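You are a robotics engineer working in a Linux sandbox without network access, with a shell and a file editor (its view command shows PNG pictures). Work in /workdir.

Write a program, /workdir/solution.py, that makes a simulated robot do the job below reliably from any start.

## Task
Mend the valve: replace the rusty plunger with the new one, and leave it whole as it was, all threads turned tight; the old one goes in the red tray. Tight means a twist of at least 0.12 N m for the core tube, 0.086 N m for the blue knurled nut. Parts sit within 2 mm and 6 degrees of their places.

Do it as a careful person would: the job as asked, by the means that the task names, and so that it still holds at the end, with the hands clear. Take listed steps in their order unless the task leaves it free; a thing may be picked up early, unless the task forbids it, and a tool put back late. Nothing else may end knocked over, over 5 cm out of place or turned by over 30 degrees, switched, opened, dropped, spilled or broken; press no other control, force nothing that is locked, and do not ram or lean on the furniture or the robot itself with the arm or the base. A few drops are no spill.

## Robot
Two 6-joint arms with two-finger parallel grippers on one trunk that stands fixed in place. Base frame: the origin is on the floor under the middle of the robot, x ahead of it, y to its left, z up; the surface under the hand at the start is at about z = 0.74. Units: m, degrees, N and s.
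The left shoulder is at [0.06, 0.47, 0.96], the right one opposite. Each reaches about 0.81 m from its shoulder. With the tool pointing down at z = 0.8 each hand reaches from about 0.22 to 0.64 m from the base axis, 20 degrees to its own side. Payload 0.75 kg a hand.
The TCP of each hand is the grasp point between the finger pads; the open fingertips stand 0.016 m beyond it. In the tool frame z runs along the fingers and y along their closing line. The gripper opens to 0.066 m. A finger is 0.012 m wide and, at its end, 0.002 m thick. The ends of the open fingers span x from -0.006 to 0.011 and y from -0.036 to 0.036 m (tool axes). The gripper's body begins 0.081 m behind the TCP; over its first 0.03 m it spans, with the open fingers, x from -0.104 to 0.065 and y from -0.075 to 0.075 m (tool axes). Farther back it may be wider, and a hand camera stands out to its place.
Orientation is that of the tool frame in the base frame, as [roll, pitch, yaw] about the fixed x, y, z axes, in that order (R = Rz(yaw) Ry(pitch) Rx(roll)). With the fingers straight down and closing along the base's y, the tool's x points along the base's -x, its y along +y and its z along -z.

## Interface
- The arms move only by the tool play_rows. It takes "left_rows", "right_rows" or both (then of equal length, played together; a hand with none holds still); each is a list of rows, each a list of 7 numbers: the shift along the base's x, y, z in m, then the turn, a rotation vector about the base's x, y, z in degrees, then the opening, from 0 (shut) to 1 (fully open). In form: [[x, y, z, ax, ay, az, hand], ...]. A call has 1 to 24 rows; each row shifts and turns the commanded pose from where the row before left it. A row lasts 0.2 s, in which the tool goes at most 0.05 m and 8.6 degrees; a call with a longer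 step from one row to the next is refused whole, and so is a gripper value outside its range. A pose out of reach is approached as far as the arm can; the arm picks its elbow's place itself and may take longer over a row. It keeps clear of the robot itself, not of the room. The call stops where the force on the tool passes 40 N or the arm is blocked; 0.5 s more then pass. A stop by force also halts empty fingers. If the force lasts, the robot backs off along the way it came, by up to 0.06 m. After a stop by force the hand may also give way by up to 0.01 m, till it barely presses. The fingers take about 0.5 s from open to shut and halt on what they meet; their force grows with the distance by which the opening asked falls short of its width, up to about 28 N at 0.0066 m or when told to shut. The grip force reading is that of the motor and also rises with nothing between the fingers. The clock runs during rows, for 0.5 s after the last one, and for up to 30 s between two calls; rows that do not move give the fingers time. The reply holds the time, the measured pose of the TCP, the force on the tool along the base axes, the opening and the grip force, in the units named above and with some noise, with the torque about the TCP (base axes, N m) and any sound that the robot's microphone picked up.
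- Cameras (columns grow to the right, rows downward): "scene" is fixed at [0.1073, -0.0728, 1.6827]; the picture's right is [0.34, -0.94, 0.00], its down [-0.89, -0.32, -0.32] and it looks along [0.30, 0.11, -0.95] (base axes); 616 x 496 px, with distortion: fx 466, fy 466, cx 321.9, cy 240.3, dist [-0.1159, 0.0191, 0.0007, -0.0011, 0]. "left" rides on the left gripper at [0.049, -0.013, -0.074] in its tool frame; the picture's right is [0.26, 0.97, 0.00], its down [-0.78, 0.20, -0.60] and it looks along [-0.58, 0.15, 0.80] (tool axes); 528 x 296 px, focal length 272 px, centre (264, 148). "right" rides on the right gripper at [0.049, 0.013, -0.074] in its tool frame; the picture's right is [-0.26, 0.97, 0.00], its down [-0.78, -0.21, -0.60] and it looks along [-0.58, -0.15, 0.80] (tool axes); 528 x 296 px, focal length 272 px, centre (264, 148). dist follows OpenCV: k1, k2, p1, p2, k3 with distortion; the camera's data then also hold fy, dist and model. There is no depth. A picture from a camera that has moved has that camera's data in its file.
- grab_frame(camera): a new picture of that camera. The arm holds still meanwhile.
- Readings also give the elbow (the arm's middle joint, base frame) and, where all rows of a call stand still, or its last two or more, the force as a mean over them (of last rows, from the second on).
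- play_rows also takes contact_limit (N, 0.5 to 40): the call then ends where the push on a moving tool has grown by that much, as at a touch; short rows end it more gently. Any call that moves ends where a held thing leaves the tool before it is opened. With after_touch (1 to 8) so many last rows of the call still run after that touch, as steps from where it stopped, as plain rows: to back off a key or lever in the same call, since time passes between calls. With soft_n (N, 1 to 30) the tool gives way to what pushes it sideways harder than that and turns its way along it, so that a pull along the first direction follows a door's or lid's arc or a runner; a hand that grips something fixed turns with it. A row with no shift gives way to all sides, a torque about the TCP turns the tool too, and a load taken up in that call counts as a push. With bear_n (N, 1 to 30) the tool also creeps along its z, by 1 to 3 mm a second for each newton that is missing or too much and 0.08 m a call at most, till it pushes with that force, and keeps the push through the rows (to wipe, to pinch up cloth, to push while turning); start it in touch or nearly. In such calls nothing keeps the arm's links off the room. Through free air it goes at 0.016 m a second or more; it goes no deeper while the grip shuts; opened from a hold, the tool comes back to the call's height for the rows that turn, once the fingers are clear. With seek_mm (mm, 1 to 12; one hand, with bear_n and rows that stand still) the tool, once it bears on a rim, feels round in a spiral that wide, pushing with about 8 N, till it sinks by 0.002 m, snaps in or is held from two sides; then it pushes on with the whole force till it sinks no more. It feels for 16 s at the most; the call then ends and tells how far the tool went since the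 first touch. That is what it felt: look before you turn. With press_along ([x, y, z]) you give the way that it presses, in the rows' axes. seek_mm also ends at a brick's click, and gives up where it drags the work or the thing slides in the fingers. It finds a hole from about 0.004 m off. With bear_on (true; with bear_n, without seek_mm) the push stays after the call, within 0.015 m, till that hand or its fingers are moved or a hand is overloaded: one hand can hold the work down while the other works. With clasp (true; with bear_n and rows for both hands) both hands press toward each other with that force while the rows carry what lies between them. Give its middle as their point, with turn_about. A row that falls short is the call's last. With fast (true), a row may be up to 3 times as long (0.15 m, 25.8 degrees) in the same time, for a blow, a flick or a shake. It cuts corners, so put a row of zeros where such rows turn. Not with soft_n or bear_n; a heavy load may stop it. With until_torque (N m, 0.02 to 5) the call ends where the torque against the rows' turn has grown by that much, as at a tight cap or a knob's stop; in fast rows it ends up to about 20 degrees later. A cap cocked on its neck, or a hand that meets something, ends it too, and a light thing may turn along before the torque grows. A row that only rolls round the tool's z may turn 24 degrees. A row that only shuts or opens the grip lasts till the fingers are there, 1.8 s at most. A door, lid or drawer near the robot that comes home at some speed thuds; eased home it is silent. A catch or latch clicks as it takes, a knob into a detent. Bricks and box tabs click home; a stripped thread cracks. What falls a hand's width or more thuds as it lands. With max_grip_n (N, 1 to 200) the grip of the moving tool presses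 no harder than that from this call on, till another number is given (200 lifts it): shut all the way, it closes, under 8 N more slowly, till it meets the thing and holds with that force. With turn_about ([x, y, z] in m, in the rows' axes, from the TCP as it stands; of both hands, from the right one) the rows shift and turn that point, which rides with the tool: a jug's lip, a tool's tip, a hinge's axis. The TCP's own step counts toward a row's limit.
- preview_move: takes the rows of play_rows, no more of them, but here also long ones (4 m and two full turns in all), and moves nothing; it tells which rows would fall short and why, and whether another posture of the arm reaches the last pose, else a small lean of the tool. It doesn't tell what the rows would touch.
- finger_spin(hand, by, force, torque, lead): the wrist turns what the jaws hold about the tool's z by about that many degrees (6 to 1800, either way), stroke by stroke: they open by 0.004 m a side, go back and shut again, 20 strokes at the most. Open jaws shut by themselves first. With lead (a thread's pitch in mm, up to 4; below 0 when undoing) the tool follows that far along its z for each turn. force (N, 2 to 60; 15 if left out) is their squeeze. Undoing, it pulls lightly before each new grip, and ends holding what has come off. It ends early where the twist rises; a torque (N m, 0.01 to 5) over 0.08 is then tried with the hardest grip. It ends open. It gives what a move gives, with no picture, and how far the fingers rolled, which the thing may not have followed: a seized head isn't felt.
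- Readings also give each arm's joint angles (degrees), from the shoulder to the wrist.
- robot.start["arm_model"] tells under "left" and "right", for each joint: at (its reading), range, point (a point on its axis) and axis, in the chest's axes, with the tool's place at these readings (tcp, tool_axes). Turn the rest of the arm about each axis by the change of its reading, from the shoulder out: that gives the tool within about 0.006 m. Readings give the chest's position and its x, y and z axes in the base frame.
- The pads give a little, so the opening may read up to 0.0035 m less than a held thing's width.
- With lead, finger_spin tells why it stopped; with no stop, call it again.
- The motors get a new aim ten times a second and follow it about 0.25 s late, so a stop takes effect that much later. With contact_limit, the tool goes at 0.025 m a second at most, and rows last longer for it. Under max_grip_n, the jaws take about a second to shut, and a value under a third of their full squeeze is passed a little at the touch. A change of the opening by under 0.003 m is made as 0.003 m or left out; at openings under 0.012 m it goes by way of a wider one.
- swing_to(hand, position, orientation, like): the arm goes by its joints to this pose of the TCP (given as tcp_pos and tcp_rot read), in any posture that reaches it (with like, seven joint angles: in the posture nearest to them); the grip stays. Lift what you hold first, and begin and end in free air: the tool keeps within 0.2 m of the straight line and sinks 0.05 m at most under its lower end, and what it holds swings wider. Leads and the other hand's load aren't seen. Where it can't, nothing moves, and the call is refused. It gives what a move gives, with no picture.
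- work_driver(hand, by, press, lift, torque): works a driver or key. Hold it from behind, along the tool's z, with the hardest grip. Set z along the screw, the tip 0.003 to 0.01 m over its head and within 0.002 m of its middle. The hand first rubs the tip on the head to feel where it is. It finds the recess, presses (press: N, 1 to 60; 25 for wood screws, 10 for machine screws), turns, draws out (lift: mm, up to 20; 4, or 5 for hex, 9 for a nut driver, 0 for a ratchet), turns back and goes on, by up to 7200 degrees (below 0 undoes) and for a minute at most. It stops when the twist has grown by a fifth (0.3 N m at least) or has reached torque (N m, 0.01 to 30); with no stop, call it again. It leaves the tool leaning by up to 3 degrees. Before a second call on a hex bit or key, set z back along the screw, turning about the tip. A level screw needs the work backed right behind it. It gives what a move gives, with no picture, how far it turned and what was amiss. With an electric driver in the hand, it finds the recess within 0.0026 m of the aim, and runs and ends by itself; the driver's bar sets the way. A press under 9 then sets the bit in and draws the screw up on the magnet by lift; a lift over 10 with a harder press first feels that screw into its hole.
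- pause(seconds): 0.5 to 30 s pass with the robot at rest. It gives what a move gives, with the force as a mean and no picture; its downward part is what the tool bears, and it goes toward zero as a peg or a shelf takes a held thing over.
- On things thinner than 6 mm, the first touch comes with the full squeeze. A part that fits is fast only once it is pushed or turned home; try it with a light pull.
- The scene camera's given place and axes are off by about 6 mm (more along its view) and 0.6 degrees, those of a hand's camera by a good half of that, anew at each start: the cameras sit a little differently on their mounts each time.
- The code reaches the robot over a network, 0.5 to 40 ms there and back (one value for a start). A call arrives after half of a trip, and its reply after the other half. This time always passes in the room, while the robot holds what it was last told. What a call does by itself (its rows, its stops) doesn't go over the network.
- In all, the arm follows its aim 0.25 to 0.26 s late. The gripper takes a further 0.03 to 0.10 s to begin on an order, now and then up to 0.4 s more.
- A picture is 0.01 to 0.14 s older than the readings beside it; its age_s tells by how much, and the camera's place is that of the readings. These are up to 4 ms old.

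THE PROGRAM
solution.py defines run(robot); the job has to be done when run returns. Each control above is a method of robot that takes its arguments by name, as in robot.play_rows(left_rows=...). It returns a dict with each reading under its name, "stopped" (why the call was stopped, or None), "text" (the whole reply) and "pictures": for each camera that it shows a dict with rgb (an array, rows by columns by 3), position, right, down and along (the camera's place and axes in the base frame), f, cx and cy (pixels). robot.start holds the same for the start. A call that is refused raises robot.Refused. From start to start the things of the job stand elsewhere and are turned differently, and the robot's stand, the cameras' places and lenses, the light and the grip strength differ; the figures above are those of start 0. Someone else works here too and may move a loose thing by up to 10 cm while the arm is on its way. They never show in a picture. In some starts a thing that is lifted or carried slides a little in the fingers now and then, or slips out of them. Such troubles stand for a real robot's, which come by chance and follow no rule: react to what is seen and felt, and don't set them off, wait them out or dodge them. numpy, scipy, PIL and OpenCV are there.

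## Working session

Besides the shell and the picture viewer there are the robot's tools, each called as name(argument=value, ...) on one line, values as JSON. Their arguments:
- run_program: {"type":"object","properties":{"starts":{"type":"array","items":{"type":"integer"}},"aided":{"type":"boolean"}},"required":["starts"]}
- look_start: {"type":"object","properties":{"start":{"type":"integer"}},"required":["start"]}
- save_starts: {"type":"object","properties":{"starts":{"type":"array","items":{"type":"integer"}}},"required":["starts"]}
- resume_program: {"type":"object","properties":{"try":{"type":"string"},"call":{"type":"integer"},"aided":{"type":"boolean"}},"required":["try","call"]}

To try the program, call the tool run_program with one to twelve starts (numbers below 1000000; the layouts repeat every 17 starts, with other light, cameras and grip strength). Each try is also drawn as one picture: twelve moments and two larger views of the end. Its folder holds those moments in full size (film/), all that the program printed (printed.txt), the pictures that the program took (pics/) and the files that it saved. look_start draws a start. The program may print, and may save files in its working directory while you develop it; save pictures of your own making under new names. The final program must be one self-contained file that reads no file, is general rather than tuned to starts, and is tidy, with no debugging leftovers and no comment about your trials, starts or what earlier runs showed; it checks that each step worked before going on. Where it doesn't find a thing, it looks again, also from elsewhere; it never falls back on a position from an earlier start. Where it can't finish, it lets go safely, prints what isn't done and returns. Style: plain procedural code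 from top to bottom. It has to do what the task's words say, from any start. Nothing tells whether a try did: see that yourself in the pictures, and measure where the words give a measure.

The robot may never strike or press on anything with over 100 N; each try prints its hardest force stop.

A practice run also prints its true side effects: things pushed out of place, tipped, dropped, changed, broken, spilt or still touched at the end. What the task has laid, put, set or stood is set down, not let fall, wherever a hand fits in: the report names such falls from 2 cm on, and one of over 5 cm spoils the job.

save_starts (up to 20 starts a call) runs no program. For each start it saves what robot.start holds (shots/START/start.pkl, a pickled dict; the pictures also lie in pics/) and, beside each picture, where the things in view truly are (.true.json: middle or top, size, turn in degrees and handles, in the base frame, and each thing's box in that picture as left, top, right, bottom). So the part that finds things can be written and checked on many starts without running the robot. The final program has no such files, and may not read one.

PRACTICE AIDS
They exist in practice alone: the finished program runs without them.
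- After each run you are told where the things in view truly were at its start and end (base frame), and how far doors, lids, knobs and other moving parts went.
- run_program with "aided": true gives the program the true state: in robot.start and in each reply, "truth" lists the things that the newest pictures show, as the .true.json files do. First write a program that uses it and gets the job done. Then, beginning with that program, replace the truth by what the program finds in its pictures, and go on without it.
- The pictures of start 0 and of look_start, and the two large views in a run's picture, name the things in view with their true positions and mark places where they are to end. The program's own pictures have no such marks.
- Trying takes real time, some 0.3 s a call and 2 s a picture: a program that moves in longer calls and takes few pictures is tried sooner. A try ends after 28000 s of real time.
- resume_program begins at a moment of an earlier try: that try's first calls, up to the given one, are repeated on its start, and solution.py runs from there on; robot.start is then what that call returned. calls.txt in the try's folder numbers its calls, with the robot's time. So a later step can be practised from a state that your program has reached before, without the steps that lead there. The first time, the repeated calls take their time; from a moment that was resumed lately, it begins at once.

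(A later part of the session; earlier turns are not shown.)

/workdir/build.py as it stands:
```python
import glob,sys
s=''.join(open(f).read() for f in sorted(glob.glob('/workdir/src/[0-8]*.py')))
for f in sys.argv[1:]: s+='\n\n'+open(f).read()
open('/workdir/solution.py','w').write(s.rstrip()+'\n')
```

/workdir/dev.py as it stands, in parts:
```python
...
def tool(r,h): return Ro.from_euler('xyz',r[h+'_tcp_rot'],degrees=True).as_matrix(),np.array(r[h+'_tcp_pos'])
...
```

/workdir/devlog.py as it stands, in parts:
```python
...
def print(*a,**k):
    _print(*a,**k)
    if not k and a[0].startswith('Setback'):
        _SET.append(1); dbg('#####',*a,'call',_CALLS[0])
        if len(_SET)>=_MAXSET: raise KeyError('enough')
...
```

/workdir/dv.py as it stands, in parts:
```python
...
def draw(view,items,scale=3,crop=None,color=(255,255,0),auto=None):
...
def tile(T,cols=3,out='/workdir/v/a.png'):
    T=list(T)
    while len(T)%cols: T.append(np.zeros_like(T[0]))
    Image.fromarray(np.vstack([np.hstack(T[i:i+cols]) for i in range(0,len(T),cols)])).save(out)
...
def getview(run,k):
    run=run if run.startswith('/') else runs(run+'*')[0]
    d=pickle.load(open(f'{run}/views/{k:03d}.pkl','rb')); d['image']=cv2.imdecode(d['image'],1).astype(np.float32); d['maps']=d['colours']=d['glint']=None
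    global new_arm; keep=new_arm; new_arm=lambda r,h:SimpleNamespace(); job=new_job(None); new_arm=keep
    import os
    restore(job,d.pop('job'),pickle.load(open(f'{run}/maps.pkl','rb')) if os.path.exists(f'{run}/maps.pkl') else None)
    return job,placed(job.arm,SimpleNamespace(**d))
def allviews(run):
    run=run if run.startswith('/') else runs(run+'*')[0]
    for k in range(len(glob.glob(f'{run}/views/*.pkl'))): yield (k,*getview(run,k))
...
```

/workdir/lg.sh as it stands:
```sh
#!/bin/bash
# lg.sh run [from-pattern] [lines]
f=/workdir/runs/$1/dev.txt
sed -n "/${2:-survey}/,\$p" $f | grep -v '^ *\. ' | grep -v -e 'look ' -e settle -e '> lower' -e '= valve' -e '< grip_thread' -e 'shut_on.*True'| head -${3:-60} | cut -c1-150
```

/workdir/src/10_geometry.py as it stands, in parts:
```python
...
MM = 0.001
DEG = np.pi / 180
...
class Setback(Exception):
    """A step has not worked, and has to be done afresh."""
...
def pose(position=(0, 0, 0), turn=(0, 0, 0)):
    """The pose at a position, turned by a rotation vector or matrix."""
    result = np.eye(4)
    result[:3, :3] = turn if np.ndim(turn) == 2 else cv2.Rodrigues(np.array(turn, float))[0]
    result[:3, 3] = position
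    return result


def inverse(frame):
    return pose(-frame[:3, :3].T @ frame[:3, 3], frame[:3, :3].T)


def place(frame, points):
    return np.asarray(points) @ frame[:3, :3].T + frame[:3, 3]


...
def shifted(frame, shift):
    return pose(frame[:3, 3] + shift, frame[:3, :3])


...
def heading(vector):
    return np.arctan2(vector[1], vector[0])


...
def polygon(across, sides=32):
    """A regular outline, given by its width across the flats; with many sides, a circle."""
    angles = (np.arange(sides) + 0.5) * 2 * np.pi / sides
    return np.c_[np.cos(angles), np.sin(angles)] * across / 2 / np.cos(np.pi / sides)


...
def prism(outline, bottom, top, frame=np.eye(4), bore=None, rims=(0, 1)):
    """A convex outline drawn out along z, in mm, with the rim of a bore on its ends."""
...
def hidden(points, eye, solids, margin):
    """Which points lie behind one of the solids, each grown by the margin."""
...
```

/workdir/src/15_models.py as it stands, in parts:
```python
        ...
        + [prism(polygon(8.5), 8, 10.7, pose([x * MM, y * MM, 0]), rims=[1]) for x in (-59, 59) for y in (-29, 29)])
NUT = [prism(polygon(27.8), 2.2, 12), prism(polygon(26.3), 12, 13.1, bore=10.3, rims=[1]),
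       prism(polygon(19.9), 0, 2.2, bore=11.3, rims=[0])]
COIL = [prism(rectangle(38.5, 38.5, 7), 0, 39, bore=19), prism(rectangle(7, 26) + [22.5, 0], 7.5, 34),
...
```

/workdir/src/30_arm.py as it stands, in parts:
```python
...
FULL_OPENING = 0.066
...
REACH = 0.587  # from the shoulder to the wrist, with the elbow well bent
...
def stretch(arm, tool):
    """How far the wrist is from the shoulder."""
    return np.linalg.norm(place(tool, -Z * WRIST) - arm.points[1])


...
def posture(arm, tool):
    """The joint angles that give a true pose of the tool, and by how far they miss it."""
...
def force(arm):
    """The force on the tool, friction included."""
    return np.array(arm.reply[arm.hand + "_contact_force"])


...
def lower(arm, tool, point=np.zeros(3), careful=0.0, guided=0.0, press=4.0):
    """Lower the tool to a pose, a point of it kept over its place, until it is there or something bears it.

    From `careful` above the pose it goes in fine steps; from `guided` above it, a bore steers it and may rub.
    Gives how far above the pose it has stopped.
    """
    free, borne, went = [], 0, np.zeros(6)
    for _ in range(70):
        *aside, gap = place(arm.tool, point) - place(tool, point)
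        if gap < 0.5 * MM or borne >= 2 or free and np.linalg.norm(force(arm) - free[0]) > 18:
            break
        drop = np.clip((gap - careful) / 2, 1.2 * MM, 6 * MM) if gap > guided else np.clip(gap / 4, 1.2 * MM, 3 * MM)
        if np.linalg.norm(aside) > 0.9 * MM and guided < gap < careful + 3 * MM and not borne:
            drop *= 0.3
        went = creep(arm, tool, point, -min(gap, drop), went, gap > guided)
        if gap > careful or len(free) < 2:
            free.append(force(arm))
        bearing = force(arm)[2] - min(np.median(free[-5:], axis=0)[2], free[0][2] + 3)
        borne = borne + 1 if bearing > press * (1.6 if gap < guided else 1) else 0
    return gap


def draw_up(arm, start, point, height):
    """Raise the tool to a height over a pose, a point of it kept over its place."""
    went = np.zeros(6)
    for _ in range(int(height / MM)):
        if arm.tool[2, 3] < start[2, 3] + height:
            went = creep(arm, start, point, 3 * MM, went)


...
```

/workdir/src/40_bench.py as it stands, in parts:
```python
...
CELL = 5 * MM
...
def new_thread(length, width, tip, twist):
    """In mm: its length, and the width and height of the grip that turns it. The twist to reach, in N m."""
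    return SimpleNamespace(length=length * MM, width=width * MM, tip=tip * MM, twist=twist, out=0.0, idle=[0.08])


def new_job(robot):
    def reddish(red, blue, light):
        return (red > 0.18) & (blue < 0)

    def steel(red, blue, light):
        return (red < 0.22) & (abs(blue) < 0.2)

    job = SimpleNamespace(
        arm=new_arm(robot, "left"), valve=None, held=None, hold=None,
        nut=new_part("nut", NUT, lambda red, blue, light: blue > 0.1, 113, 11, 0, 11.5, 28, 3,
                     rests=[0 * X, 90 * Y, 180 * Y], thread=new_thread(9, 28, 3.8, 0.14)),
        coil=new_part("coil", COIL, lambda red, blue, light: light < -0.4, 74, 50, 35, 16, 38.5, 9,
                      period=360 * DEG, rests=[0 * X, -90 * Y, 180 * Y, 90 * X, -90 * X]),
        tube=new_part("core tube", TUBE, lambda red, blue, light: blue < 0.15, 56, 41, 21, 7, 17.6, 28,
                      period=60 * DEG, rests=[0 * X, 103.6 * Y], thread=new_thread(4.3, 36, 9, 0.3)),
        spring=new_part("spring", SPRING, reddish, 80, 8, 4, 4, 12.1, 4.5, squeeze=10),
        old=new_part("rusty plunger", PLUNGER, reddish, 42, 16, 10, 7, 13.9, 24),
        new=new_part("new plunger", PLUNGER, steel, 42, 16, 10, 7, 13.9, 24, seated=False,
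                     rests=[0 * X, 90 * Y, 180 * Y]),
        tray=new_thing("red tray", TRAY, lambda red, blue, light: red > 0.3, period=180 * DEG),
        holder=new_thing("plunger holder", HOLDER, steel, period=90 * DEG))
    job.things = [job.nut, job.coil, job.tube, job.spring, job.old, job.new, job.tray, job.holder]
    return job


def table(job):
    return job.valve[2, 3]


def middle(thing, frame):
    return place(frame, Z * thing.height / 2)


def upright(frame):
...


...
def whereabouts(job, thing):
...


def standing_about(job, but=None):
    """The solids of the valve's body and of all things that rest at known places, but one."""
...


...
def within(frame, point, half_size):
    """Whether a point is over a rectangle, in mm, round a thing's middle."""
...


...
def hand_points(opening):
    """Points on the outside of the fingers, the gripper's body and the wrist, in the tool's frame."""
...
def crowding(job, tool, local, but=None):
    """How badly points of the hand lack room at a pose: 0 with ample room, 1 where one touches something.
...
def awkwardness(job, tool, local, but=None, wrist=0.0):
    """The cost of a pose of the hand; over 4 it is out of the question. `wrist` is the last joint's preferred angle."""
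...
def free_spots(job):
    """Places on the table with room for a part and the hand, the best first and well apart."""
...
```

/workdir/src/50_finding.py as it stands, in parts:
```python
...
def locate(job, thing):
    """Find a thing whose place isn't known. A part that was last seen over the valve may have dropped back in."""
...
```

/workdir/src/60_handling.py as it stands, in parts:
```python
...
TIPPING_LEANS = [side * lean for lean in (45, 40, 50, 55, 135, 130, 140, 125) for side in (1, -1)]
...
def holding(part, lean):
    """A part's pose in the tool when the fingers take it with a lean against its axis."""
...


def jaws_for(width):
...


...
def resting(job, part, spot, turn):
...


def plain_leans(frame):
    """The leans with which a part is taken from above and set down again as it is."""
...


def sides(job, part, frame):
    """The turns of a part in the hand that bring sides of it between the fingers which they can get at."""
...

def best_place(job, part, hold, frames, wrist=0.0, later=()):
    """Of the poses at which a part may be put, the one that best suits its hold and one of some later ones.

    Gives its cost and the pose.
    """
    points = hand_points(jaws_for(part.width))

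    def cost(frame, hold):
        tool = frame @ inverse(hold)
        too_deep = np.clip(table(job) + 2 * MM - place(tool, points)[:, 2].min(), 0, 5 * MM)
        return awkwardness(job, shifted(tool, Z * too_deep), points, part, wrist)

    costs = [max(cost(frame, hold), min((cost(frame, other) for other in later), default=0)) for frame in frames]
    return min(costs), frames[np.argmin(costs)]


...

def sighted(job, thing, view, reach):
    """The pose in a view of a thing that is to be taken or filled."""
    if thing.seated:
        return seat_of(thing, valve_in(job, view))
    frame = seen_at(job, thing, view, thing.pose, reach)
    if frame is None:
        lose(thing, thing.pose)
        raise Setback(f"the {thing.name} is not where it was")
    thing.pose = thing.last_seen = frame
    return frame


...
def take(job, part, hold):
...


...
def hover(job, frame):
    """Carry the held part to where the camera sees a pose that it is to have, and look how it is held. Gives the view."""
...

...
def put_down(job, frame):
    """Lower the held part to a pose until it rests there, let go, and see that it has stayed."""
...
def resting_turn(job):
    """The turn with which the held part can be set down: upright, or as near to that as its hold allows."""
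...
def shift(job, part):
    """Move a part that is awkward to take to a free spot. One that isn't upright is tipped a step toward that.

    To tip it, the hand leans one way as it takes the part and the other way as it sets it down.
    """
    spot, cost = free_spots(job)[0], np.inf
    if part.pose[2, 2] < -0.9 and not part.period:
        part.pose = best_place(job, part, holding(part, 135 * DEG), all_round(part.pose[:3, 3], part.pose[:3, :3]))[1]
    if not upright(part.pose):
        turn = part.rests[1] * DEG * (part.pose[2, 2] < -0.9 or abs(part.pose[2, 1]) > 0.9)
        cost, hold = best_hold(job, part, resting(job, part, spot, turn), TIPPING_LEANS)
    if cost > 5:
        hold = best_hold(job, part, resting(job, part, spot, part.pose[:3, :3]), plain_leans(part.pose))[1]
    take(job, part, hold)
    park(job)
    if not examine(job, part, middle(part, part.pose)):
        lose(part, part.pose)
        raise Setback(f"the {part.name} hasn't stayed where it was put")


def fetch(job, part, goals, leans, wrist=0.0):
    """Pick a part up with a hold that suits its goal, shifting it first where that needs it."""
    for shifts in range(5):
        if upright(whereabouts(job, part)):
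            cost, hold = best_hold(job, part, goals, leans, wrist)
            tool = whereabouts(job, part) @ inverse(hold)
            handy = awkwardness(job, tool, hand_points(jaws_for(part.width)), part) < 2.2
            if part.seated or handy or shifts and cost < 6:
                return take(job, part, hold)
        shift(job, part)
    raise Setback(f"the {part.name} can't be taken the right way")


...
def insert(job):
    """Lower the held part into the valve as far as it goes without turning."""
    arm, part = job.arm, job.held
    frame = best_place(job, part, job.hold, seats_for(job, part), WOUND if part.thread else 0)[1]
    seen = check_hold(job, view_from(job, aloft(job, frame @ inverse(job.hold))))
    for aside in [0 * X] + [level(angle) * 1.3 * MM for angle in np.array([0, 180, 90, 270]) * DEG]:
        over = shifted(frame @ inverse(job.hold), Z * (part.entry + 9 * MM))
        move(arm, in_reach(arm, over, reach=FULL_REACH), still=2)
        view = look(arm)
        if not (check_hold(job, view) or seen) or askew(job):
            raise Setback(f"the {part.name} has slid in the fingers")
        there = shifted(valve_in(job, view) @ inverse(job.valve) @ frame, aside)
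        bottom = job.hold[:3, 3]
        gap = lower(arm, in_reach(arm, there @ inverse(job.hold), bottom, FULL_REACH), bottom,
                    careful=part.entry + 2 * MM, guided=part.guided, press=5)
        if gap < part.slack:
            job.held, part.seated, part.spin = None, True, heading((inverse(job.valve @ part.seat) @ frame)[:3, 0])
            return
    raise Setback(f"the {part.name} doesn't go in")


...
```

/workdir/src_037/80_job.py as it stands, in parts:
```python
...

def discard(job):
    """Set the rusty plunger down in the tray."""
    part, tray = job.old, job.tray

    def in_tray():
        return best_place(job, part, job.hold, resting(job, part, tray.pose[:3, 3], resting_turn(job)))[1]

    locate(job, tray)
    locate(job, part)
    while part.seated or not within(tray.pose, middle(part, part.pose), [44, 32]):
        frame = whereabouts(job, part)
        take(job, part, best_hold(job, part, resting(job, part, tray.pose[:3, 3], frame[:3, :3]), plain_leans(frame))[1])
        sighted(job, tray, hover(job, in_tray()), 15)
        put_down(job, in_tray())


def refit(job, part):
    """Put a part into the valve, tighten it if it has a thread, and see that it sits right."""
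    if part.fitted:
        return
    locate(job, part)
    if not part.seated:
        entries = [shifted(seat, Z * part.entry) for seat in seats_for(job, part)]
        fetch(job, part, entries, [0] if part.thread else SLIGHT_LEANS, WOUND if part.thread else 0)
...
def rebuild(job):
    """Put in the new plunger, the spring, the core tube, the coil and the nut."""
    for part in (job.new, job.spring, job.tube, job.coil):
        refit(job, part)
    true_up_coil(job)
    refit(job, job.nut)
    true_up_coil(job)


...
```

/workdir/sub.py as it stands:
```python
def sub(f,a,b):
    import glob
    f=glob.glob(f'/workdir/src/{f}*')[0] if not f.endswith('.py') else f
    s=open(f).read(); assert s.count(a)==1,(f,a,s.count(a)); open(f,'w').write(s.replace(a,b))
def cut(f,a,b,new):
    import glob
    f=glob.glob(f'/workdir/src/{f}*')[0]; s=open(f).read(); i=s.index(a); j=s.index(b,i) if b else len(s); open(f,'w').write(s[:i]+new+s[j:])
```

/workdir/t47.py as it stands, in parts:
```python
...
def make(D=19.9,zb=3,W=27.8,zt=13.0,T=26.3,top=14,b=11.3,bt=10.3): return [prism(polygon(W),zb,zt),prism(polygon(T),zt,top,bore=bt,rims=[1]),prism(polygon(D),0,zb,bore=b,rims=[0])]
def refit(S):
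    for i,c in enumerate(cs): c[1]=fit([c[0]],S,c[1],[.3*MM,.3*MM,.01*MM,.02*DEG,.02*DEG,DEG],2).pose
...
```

```bash
cd /workdir && ./lg.sh 045_start38 '> shift spring call 609' 400 | grep -e '> shift' -e best_hold -e '> put_down' -e '####' -e 'leads' -e '< grasp' -e hold | sed 's/^ *//' | head -34 | cut -c1-130; cat > t50.py <<'E'
from dv import *
for k,job,v in allviews('045_start38'):
    if v.stack[-3:]==['shift','take','grasp'] and 'shift' in v.stack and not upright(job.spring.pose):
        part=job.spring; spot=free_spots(job)[0]; pts=hand_points(jaws_for(part.width)); frame=part.pose
        print(k,frame[:3,3]*1e3,frame[:3,2],'spot',spot*1e3)
        for lean in (40,45,50,55,-40,-45,-50,-55):
            r=[]
            for side in sides(job,part,frame):
                hold=holding(part,lean*DEG)@side; tool=frame@inverse(hold)
                if tool[2,2]>0: continue
                r.append((round(awkwardness(job,tool,pts,part),1),round(crowding(job,tool,pts,part),2),round((place(tool,pts)[:,2].min()-table(job))*1e3,1),round((stretch(job.arm,tool)-REACH)*1e3),(posture(job.arm,tool)[0]/DEG).round(),round(best_place(job,part,hold,resting(job,part,spot,0*X))[0],1)))
            print('  ',lean,r)
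        if k>70: break
E
python t50.py | cut -c1-200 | awk 'NR<=9 || (NR>18 && NR<=27)'
```

```text
> shift spring call 609
= best_hold spring -> (8.026, <[11.2  0.  18.9] z[-77   0 -64] y180>)
= best_hold spring -> (0.4675, <[13.9  0.  14.3] z[-98   0 -17] y180>)
< grasp <[12.5 -0.3 14. ] z[-98   0 -18] y180>
= hold spring True <[12.7 -0.  14.3] z[-98   0 -18] y180> chg [ 0.2 -0.   0.3 -0.  -0.2  0. ]
> put_down <[355.5 374.  745.6] z[100   0   0] y0> call 630
= leads spring -> fit 0.72 m0.33 n87 <[372.1 374.6 745.5] z[-100    2    0] y176>
> shift spring call 665
= best_hold spring -> (19.68, <[-3.3  0.  19.4] z[ 71   0 -71] y0>)
= best_hold spring -> (0.3758, <[-6.9  0.  12.5] z[100   0   0] y0>)
< grasp <[-7.3 -0.7 12.4] z[100   0  -1] y0>
= hold spring True <[-7.2 -0.2 13.5] z[100   0  -1] y0> chg [ 0.2 -0.2  1.1 -0.   0.  -0. ]
> put_down <[355.5 374.  745.6] z[100   0   0] y0> call 689
= leads spring -> fit 0.69 m0.30 n87 <[356.6 372.5 745.3] z[100   0   0] y-10>
> shift spring call 729
= best_hold spring -> (10.4, <[11.2  0.  18.9] z[-77   0 -64] y180>)
= best_hold spring -> (0.4431, <[14.1  0.  12.5] z[-100    0    0] y180>)
< grasp <[13.7 -0.1 11.8] z[-100    0    0] y180>
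= hold spring True <[13.  -0.2 11.2] z[-99   0  14] y-0> chg [-0.7 -0.2 -0.6  0.   8.4  0. ]
> put_down <[355.5 374.  745.6] z[100   0   0] y0> call 753
= leads spring -> fit 0.70 m0.36 n87 <[355.9 373.5 745.4] z[100   0   0] y175>
##### Setback: the spring can't be taken the right way call 792
> shift spring call 793
= best_hold spring -> (9.389, <[11.2  0.  18.9] z[-77   0 -64] y180>)
= best_hold spring -> (0.4672, <[14.1  0.  12.5] z[-100    0    0] y0>)
< grasp <[14.3 -0.7 12.2] z[-100    0    1] y0>
= hold spring True <[12.6 -0.2 12.2] z[-100    0    1] y0> chg [-1.7 -0.2 -0.1 -0.   0.1  0. ]
> put_down <[355.5 374.  745.6] z[100   0   0] y0> call 814
= leads spring -> fit 0.73 m0.33 n87 <[356.5 373.5 745.2] z[100  -3   0] y179>
> shift spring call 849
= best_hold spring -> (10.8, <[11.2  0.  18.9] z[-77   0 -64] y180>)
= best_hold spring -> (0.4623, <[13.9  0.  14.3] z[-98   0 -17] y180>)
< grasp <[13.7 -0.2 14. ] z[-99   0 -17] y180>
= hold spring True <[13.8 -0.2 14.2] z[-99   0 -17] y180> chg [ 0.  -0.2  0.1 -0.   0.1  0. ]
55 [296.16 204.67 745.85] [ 0.01 -1.    0.  ] spot [503.47 334.01 739.58]
   40 [(np.float64(29.3), np.float64(2.7), np.float64(-16.0), -81, array([ 62.,  55.,  78., -21.,  93., -20.]), np.float64(0.8))]
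   45 [(np.float64(8.8), np.float64(1.48), np.float64(-3.7), -93, array([ 61.,  51.,  82., -20.,  88., -20.]), np.float64(2.7))]
   50 [(np.float64(7.8), np.float64(1.39), np.float64(0.4), -107, array([ 60.,  48.,  86., -19.,  82., -21.]), np.float64(5.1))]
   55 [(np.float64(5.7), np.float64(1.18), np.float64(0.5), -120, array([ 59.,  45.,  90., -17.,  77., -21.]), np.float64(6.8))]
   -40 [(np.float64(10.1), np.float64(1.52), np.float64(0.2), -86, array([ 61.,  54.,  80., -21.,  93., 160.]), np.float64(4.6))]
   -45 [(np.float64(8.0), np.float64(1.33), np.float64(0.3), -99, array([ 61.,  50.,  84., -20.,  87., 160.]), np.float64(4.5))]
   -50 [(np.float64(6.1), np.float64(1.15), np.float64(0.4), -112, array([ 60.,  47.,  88., -19.,  82., 159.]), np.float64(12.9))]
   -55 [(np.float64(4.6), np.float64(0.97), np.float64(0.5), -126, array([ 59.,  44.,  92., -17.,  76., 158.]), np.float64(37.7))]
62 [501.9  340.15 745.5 ] [ 0.26 -0.97 -0.  ] spot [363.47 374.01 739.58]
   40 [(np.float64(33.5), np.float64(2.75), np.float64(-16.4), -11, array([ 32.,  69.,  47., -33., 102., -39.]), np.float64(1.3))]
   45 [(np.float64(15.8), np.float64(1.86), np.float64(-4.1), -21, array([ 31.,  65.,  53., -30.,  97., -39.]), np.float64(1.8))]
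   50 [(np.float64(12.2), np.float64(1.71), np.float64(0.0), -32, array([ 30.,  61.,  58., -27.,  91., -38.]), np.float64(2.7))]
   55 [(np.float64(9.4), np.float64(1.52), np.float64(0.2), -43, array([ 29.,  57.,  63., -25.,  85., -39.]), np.float64(3.8))]
   -40 [(np.float64(9.7), np.float64(1.27), np.float64(-0.2), -15, array([ 31.,  67.,  50., -33., 102., 141.]), np.float64(0.1))]
   -45 [(np.float64(6.5), np.float64(1.07), np.float64(-0.1), -25, array([ 30.,  63.,  55., -30.,  96., 141.]), np.float64(2.5))]
   -50 [(np.float64(4.6), np.float64(0.98), np.float64(0.0), -36, array([ 29.,  60.,  60., -27.,  90., 142.]), np.float64(12.8))]
   -55 [(np.float64(3.7), np.float64(0.86), np.float64(0.2), -47, array([ 28.,  56.,  65., -25.,  85., 141.]), np.float64(37.6))]
```

```bash
cd /workdir && cat > e.py <<'E'
from sub import *
cut('60','def best_place','def sighted','''def grip_cost(job, part, hold, frame, wrist=0.0):
    """How awkward it is to take or leave a part at a pose with a hold, the fingertips kept just off the table."""
    tool, points = frame @ inverse(hold), hand_points(jaws_for(part.width))
    too_deep = np.clip(table(job) + 2 * MM - place(tool, points)[:, 2].min(), 0, 4 * MM)
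    return awkwardness(job, shifted(tool, Z * too_deep), points, part, wrist)


def best_place(job, part, hold, frames, wrist=0.0, later=()):
    """Of the poses at which a part may be put, the one that best suits its hold and one of some later ones.

    Gives its cost and the pose.
    """
    costs = [max(grip_cost(job, part, hold, frame, wrist),
                 min((grip_cost(job, part, other, frame) for other in later), default=0)) for frame in frames]
    return min(costs), frames[np.argmin(costs)]


def best_hold(job, part, goals, leans, wrist=0.0):
    """The hold that suits both where a part is and where it is to go: its cost and the hold."""
    frame, others, best = whereabouts(job, part), standing_about(job, part), (np.inf, None)

    def cost_of_taking(hold):
        eye = (shifted(frame @ inverse(hold), Z * 0.03) @ job.arm.mount)[:3, 3]
        unseen = hidden(place(frame, Z * part.height * np.c_[[0.5, 0.75, 1]]), eye, others, 0).mean()
        return grip_cost(job, part, hold, frame) + 2 * unseen * (not part.seated)

    for lean in np.array(leans) * DEG:
        leaning = (0.6 + 2 * abs(np.sin(lean))) * (upright(frame) and lean != 0)
        if leaning < best[0] - 0.3:
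            holds = [holding(part, lean) @ side for side in sides(job, part, frame)]
            for cost, hold in sorted(((cost_of_taking(hold), hold) for hold in holds), key=lambda pair: pair[0])[:2]:
                if cost + leaning < best[0]:
                    cost += leaning + best_place(job, part, hold, goals, wrist)[0]
                    best = (cost, hold) if cost < best[0] else best
    return best


''')
sub('60','''            tool = whereabouts(job, part) @ inverse(hold)
            handy = awkwardness(job, tool, hand_points(jaws_for(part.width)), part) < 2.2
            if part.seated or handy or shifts and cost < 6:''','''            if part.seated or grip_cost(job, part, hold, part.pose) < 2.2 or shifts and cost < 6:''')
sub('15','''NUT = [prism(polygon(27.8), 2.2, 12), prism(polygon(26.3), 12, 13.1, bore=10.3, rims=[1]),
       prism(polygon(19.9), 0, 2.2, bore=11.3, rims=[0])]''','''NUT = [prism(polygon(28), 2.4, 12.2), prism(polygon(26.5), 12.2, 13.1, bore=10.3, rims=[1]),
       prism(polygon(19.9), 0, 2.4, bore=11.3, rims=[0])]''')
sub('40','blue > 0.1, 113, 11, 0, 11.5, 28, 3,','blue > 0.1, 113.5, 10.5, 0, 11.3, 28, 3,')
sub('40','new_thread(9, 28, 3.8, 0.14)','new_thread(9, 28, 3.3, 0.14)')
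sub('40','blue < 0.15, 56, 41, 21, 7,','blue < 0.15, 56, 41, 21, 10,')
sub('30','free and np.linalg.norm(force(arm) - free[0]) > 18:','free and np.linalg.norm(force(arm)) > 20:')
sub('60','''.fitted''','''.fitted''') if 0 else None
sub('60','''heading((inverse(job.valve @ part.seat) @ frame)[:3, 0])
            return
''','''heading((inverse(job.valve @ part.seat) @ frame)[:3, 0])
            return
        draw_up(arm, arm.tool, bottom, part.entry + 4 * MM - gap)
''')
E
python e.py; cat > t50.py <<'E'
from dv import *
for k in (55,62,69):
    job,v=getview('045_start38',k)
    if 1:
        part=job.spring; spot=free_spots(job)[0]; pts=hand_points(jaws_for(part.width)); frame=part.pose
        print(k,frame[:3,3]*1e3,frame[:3,2],'spot',spot*1e3)
        for lean in (45,50,55,-35,-40,-45,-50):
            r=[]
            for side in sides(job,part,frame):
                hold=holding(part,lean*DEG)@side; tool=frame@inverse(hold)
                if tool[2,2]>0: continue
                tool=shifted(tool,Z*2*MM); c=np.array([crowding(job,tool,p[None],part) for p in pts]); 
                print('  ',lean,'%.1f %.1f'%(grip_cost(job,part,hold,frame),best_place(job,part,hold,resting(job,part,spot,0*X))[0]),pts[c.argmax()]*1e3,'%.2f'%c.max(),place(tool,pts[c.argmax()])*1e3)
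E
python t50.py; python t44.py
python - <<'E'
import pickle,cv2,numpy as np
from dv import *
job,v=getview('045_start38',62)
im=np.where(job.bare,200,60).astype(np.uint8); im=cv2.cvtColor(im,cv2.COLOR_GRAY2RGB)
for t in job.things:
    w=whereabouts(job,t)
    if w is not None: i=np.round((w[:2,3]-job.cells[0,0,:2])/CELL).astype(int); cv2.circle(im,(int(i[1]),int(i[0])),2,(255,0,0) if t is job.spring else (0,0,255),-1)
for s in free_spots(job): i=np.round((s[:2]-job.cells[0,0,:2])/CELL).astype(int); cv2.circle(im,(int(i[1]),int(i[0])),1,(0,155,0),-1)
Image.fromarray(cv2.resize(im[::-1,::-1],None,fx=3,fy=3,interpolation=0)).save('v/a.png')
E
```

```text
55 [296.16 204.67 745.85] [ 0.01 -1.    0.  ] spot [503.47 334.01 739.58]
   45 5.9 2.7 [-10.15  12.06  -9.  ] 1.40 [308.52 170.08 753.34]
   50 6.1 5.1 [-10.15 -12.06  -9.  ] 1.19 [284.4  170.3  755.49]
   55 4.4 6.8 [-10.15 -12.06  -9.  ] 0.99 [284.39 170.93 757.58]
   -35 10.2 4.0 [ 13.6  -12.06  -9.  ] 1.53 [308.51 172.   752.  ]
   -40 8.1 4.6 [ 13.6  -12.06  -9.  ] 1.33 [308.5  172.27 754.02]
   -45 6.3 4.5 [13.6  12.06 -9.  ] 1.14 [284.38 172.53 755.99]
   -50 4.8 14.5 [13.6  12.06 -9.  ] 0.95 [284.37 173.18 757.9 ]
62 [501.9  340.15 745.5 ] [ 0.26 -0.97 -0.  ] spot [363.47 374.01 739.58]
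   45 15.4 1.8 [-104.   75. -111.] 1.86 [618.75 191.96 758.7 ]
   50 11.7 2.7 [-104.   75. -111.] 1.68 [618.38 193.36 772.9 ]
   55 9.1 3.8 [-104.   75.  -81.] 1.49 [613.28 212.6  762.34]
   -35 14.7 0.0 [  65.  -75. -111.] 1.40 [611.75 218.4  768.01]
   -40 9.3 0.1 [  65.  -75. -111.] 1.24 [611.2  220.47 779.82]
   -45 6.0 2.5 [ 65. -75. -81.] 1.03 [604.96 244.04 770.17]
   -50 3.9 14.3 [ 65. -75. -81.] 0.89 [604.38 246.21 779.63]
69 [355.54 372.79 745.67] [ 1.   -0.02  0.  ] spot [503.47 334.01 739.58]
   45 3.9 1.3 [-104.   75.  -81.] 1.20 [508.7  445.32 737.73]
   50 0.2 3.8 [-82.88 -75.   -81.  ] 0.22 [490.56 295.59 763.74]
   55 0.0 5.1 [-82.88 -75.   -81.  ] 0.02 [488.81 295.62 774.69]
   -35 4.2 3.5 [ 19.    34.86 -36.  ] 0.44 [412.96 336.99 762.89]
   -40 3.7 4.6 [ 65.  75. -81.] 0.22 [475.   295.85 760.76]
   -45 3.6 4.5 [ 65.  75. -81.] 0.17 [473.6  295.87 770.4 ]
   -50 3.4 14.5 [-1.4  12.06 16.  ] 0.00 [359.18 360.67 748.21]
[ 0.78 -0.1  -0.13  0.9   0.66 -0.33 -0.    0.22] [0.05 0.19 0.26 0.46 0.05 0.24 0.27 0.47] 60
[ 0.73 -0.28 -0.6   0.68  0.06 -0.29] [0.12 0.65 1.02 0.09 0.59 0.83] 39
```

View /workdir/v/a.png

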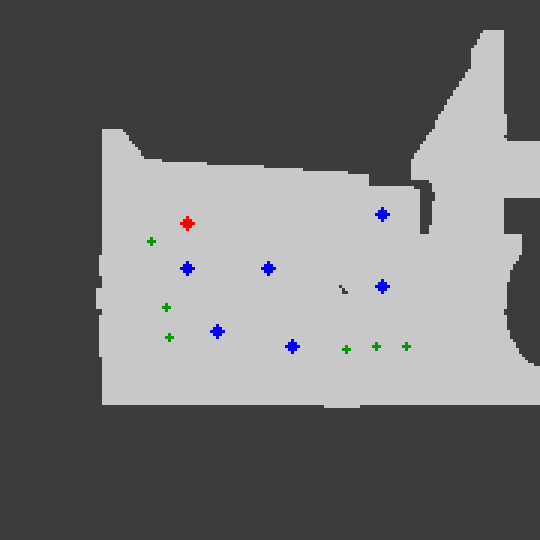

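```bash
cd /workdir && sed -n '/draw_up <.428.8 204.8 825.2/,/> in_valve/p' runs/045_start38/dev.txt | sed 's/^ *//' | cut -c1-112 | awk 'NR<26'; grep -B12 'draw_up <.428.8 204.8 825.2' runs/045_start38/dev.txt | sed 's/^ *//' | cut -c1-112;  cat > t51.py <<'E'
from dv import *
T=[]
for k in range(30,36):
    job,v=getview('045_start38',k); print(k,v.t,v.stack[-1],{n:(t['centre'],t['tilt']) for n,t in v.truth.items() if n in('core tube','plunger spring','rusty plunger')}); T.append(draw(v,[],scale=1.2))
tile(T,3)
E
python t51.py
```

```text
> draw_up <[428.8 204.8 825.2] z[   1    1 -100] y-60> 0.045 call 297
.  465.0 [429.4 203.9 836. ] tilt [0.4 0.3] q6 159 F [2.7, -2.7, -3.4] Tz -0.04 op 0.0355 30.9  
.  466.1 [429.6 204.8 839. ] tilt [0.5 0.4] q6 159 F [1.2, -0.9, -4.0] Tz -0.03 op 0.0355 31.2  
.  467.3 [427.6 205.4 841.3] tilt [-0.1  0.6] q6 159 F [0.3, 0.9, -4.2] Tz -0.04 op 0.0355 30.8  
.  468.4 [428.9 204.8 844.5] tilt [0.4 0.4] q6 159 F [-0.4, -0.1, -5.1] Tz -0.09 op 0.0355 30.9  
.  469.6 [428.8 205.1 847.3] tilt [0.1 0.6] q6 159 F [-0.1, 0.7, -4.2] Tz -0.06 op 0.0355 30.6  
.  470.7 [429.3 204.3 851. ] tilt [0.2 0.4] q6 159 F [-0.7, 1.2, -5.1] Tz -0.05 op 0.0355 30.7  
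.  471.9 [429.1 204.5 853.7] tilt [0.2 0.5] q6 159 F [1.3, -0.7, -4.2] Tz -0.02 op 0.0355 30.9  
.  473.0 [428.4 205.2 855.9] tilt [-0.1  0.7] q6 159 F [-0.3, -0.3, -3.9] Tz -0.05 op 0.0355 31.0  
.  474.1 [430.  204.2 860.5] tilt [0.5 0.2] q6 159 F [2.2, -1.7, -3.8] Tz -0.06 op 0.0355 30.9  
.  475.4 [428.1 205.  863.1] tilt [-0.   0.5] q6 159 F [0.7, -1.3, -4.7] Tz -0.09 op 0.0355 30.9  
.  476.5 [428.7 205.7 866.3] tilt [0.2 0.7] q6 159 F [1.4, -0.4, -4.1] Tz -0.06 op 0.0355 30.2  
.  477.6 [428.8 205.1 868.3] tilt [0.2 0.5] q6 159 F [-0.5, 0.7, -4.9] Tz -0.03 op 0.0355 31.0  
.  478.8 [428.6 204.9 871. ] tilt [0.1 0.3] q6 159 F [-0.8, 1.0, -4.6] Tz -0.09 op 0.0355 31.6  
> park  call 310
.  480.7 [428.6 204.8 878.8] tilt [0.  0.4] q6 159 F [0.2, -0.3, -3.7] Tz -0.05 op 0.0355 31.0  
.  489.1 [297.8 163.9 878. ] tilt [-0.5  0.2] q6 -34 F [2.4, -3.3, -2.8] Tz -0.01 op 0.0355 30.5  
.  490.2 [297.1 163.4 878.9] tilt [-0.2  0.3] q6 -33 F [0.6, -2.0, -3.9] Tz 0.04 op 0.0355 30.2  
look 34 call 315
= hold core tube True <[ 2.1 -0.2 30.9] z[ -10    0 -100] y-149> chg [ 2.  -0.4  6.2  0.1  5.8 -0. ]
= is_clear  -> True
> put_down <[298.5 164.  739.6] z[  0   0 100] y-120> call 315
.  491.6 [297.  163.6 884.8] tilt [-0.2  0.2] q6 -34 F [-0.1, 0.6, -4.9] Tz 0.06 op 0.0355 30.9  heard: thud
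.  492.9 [299.5 164.6 884.7] tilt [ 0.  -5.6] q6 -39 F [3.9, -4.1, -2.7] Tz -0.04 op 0.0355 30.7  
.  494.2 [299.  164.9 798.6] tilt [-0.2 -5.6] q6 -41 F [-0.1, -1.5, 0.1] Tz 0.03 op 0.0355 30.3  
= match fit 0.78 m0.00 n303 <[428.5 203.8 799.7] z[  1   0 100] y150>
.  453.6 [427.8 202.8 826.2] tilt [ 0.1 -0.2] q6 -142 F [0.6, 0.2, 1.5] Tz -0.05 op 0.0544 0.0  
.  454.8 [428.2 204.5 824.5] tilt [0.2 0.3] q6 -140 F [-0.5, -0.1, 1.8] Tz 0.08 op 0.0544 0.0  
= settle <[428.5 203.8 824.8] z[   0    0 -100] y-0> -> True
.  456.4 [428.2 204.3 824.5] tilt [0.2 0.3] q6 -140 F [-2.4, 0.6, 1.5] Tz 0.03 op 0.0355 31.1  
.  457.4 [428.2 204.3 824.5] tilt [0.2 0.3] q6 -140 F [-1.5, 0.5, 0.6] Tz 0.0 op 0.0355 31.0  
= shut_on core tube 0.036 -> True
< grip_thread <[428.5 203.8 799.8] z[  0   0 100] y150>
.  461.4 [428.8 204.8 825.2] tilt [0.3 0.4] q6 159 F [2.5, -1.2, 4.6] Tz -0.07 op 0.0355 31.0  
.  462.5 [428.3 204.9 825.3] tilt [0.1 0.5] q6 159 F [0.0, -1.6, -2.1] Tz -0.06 op 0.0355 30.4  
.  463.9 [427.5 205.3 829.9] tilt [-0.5  0.9] q6 159 F [0.3, -0.6, -5.9] Tz -0.08 op 0.0355 30.6  
= comes_off  -> True
> draw_up <[428.8 204.8 825.2] z[   1    1 -100] y-60> 0.045 call 297
30 399.9 grip_thread {'core tube': ([0.425, 0.205, 0.83], 0)}
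31 418.6 grip_thread {'core tube': ([0.425, 0.205, 0.831], 0)}
32 433.9 grip_thread {'core tube': ([0.425, 0.205, 0.832], 0)}
33 451.7 grip_thread {'core tube': ([0.425, 0.205, 0.833], 0)}
34 490.2 park {'core tube': ([0.294, 0.162, 0.882], 6)}
35 518.5 put_down {'core tube': ([0.296, 0.164, 0.774], 0), 'rusty plunger': ([0.425, 0.205, 0.805], 0)}
```

View /workdir/v/a.png

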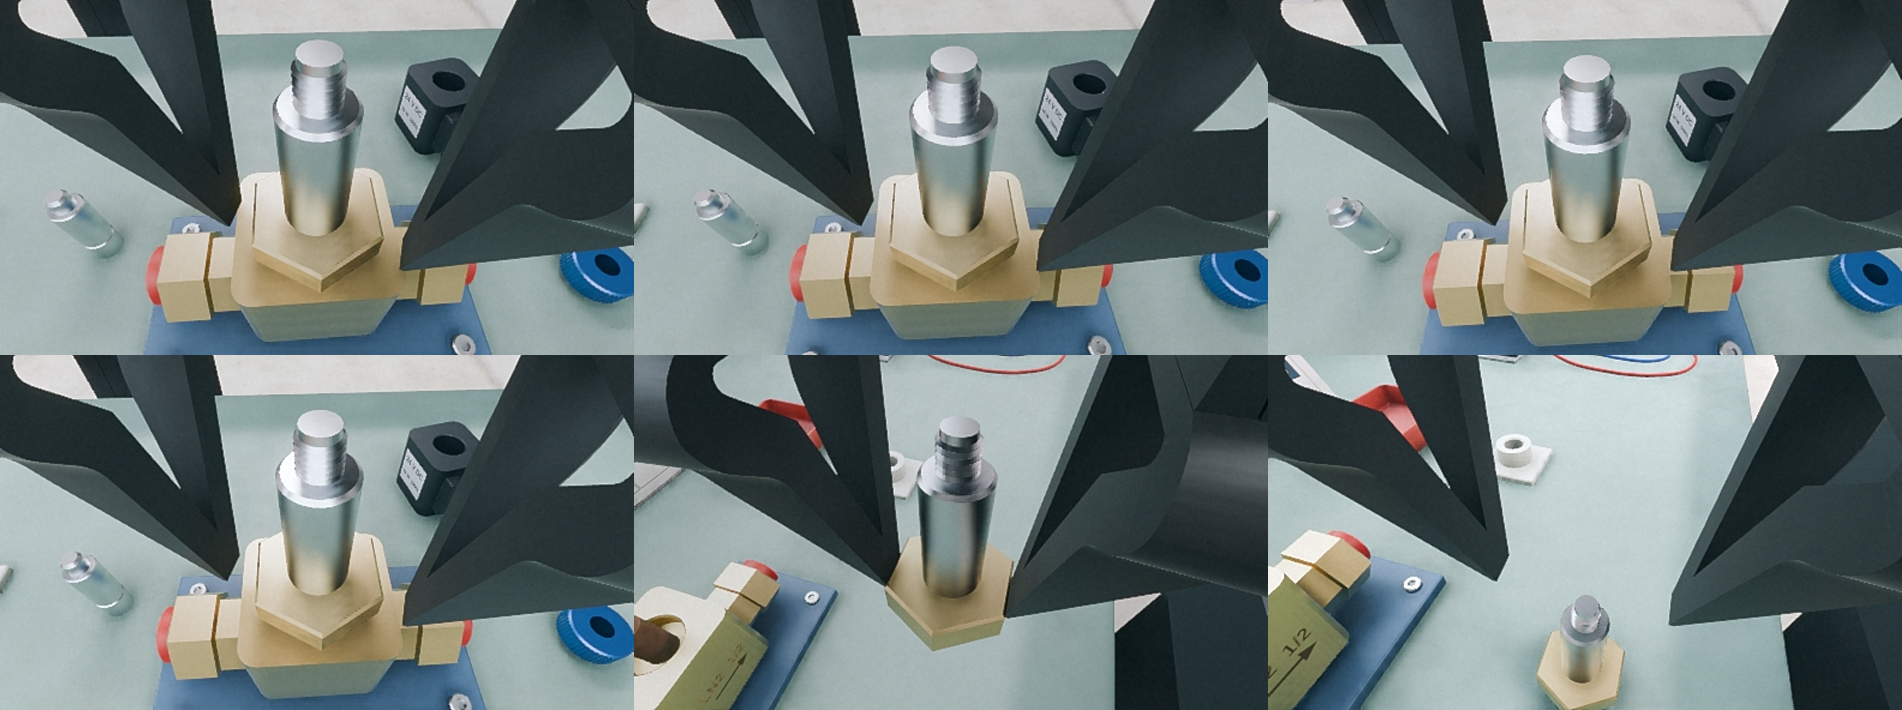

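```bash
cd /workdir && cat > e.py <<'E'
from sub import *
sub('60','''    spot, cost = free_spots(job)[0], np.inf
''','''    spots, cost = free_spots(job)[:4], np.inf
''')
sub('60','''        cost, hold = best_hold(job, part, resting(job, part, spot, turn), TIPPING_LEANS)
''','''        goals = [frame for spot in spots for frame in resting(job, part, spot, turn)]
        cost, hold = best_hold(job, part, goals, TIPPING_LEANS)
''')
sub('60','resting(job, part, spot, part.pose[:3, :3]), plain_leans(part.pose))[1]','resting(job, part, spots[0], part.pose[:3, :3]), plain_leans(part.pose))[1]')
cut('80','def discard','def refit','''def discard(job):
    """Set the rusty plunger down in the tray. One that has fallen in is set down afresh, if the hand can get at it."""
    part, tray = job.old, job.tray

    def in_tray():
        return not part.seated and within(tray.pose, middle(part, part.pose), [47, 35])

    def goal():
        return best_place(job, part, job.hold, resting(job, part, tray.pose[:3, 3], resting_turn(job)))[1]

    locate(job, tray)
    locate(job, part)
    frame = whereabouts(job, part)
    cost, hold = best_hold(job, part, resting(job, part, tray.pose[:3, 3], frame[:3, :3]), plain_leans(frame))
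    if cost < 4 or not in_tray():
        take(job, part, hold)
        sighted(job, tray, hover(job, goal()), 15)
        put_down(job, goal())
    if not in_tray():
        raise Setback("the rusty plunger isn't in the tray")


''')
sub('80','''    for part in (job.new, job.spring, job.tube, job.coil):
        refit(job, part)
''','''    locate(job, job.tube)
    if not job.tube.seated:  # after a setback, the spring is looked at again before it is covered
        job.spring.fitted = False
    for part in (job.new, job.spring, job.tube, job.coil):
        refit(job, part)
''')
E
python e.py
cat > drops.py <<'E'
_MAXSET=14; _DROP=SimpleNamespace(rng=None,left=None,n=0,count={})
_P={'nut':.4,'coil':.4,'core tube':.4,'spring':.4,'rusty plunger':.6,'new plunger':.5}; _NDROP=4; _SPAN=0.4
_lift=lift
def lift(job,part,hold,start):
    d=_DROP
    if d.rng is None: d.rng=np.random.default_rng(int(job.arm.robot.start['pictures']['left']['rgb'].astype(int).sum()))
    d.left=d.rng.uniform(0.0,_SPAN) if d.n<_NDROP and d.count.get(part.name,0)<1 and d.rng.random()<_P[part.name] else None
    return _lift(job,part,hold,start)
_run2=run
def run(robot):
    class R:
        def __getattr__(s,n): return getattr(robot,n)
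        def play_rows(s,**k):
            job,d=_JOB[0],_DROP; rows=k.get('left_rows')
            if rows and job.held is not None and d.left is not None and rows[0][6]==0:
                for i,r in enumerate(rows):
                    d.left-=np.linalg.norm(r[:3])
                    if d.left<0:
                        g=min(1,(job.arm.opening+0.008)/FULL_OPENING)
                        rep=robot.play_rows(left_rows=rows[:i]+[x[:6]+[g] for x in rows[i:i+3]])
                        robot.play_rows(left_rows=[[0]*6+[g]]*2); rep=robot.play_rows(left_rows=[[0]*7]*2); _CALLS[0]+=2
                        d.left=None; d.n+=1; d.count[job.held.name]=1; rep['stopped']='induced drop of '+job.held.name+' in '+'/'.join(_STACK[-2:]); return rep
            return robot.play_rows(**k)
    _run2(R())
E
python build.py devlog.py drops.py && python -c "import solution"; rm -f dev.txt
```

```text
(no output)
```

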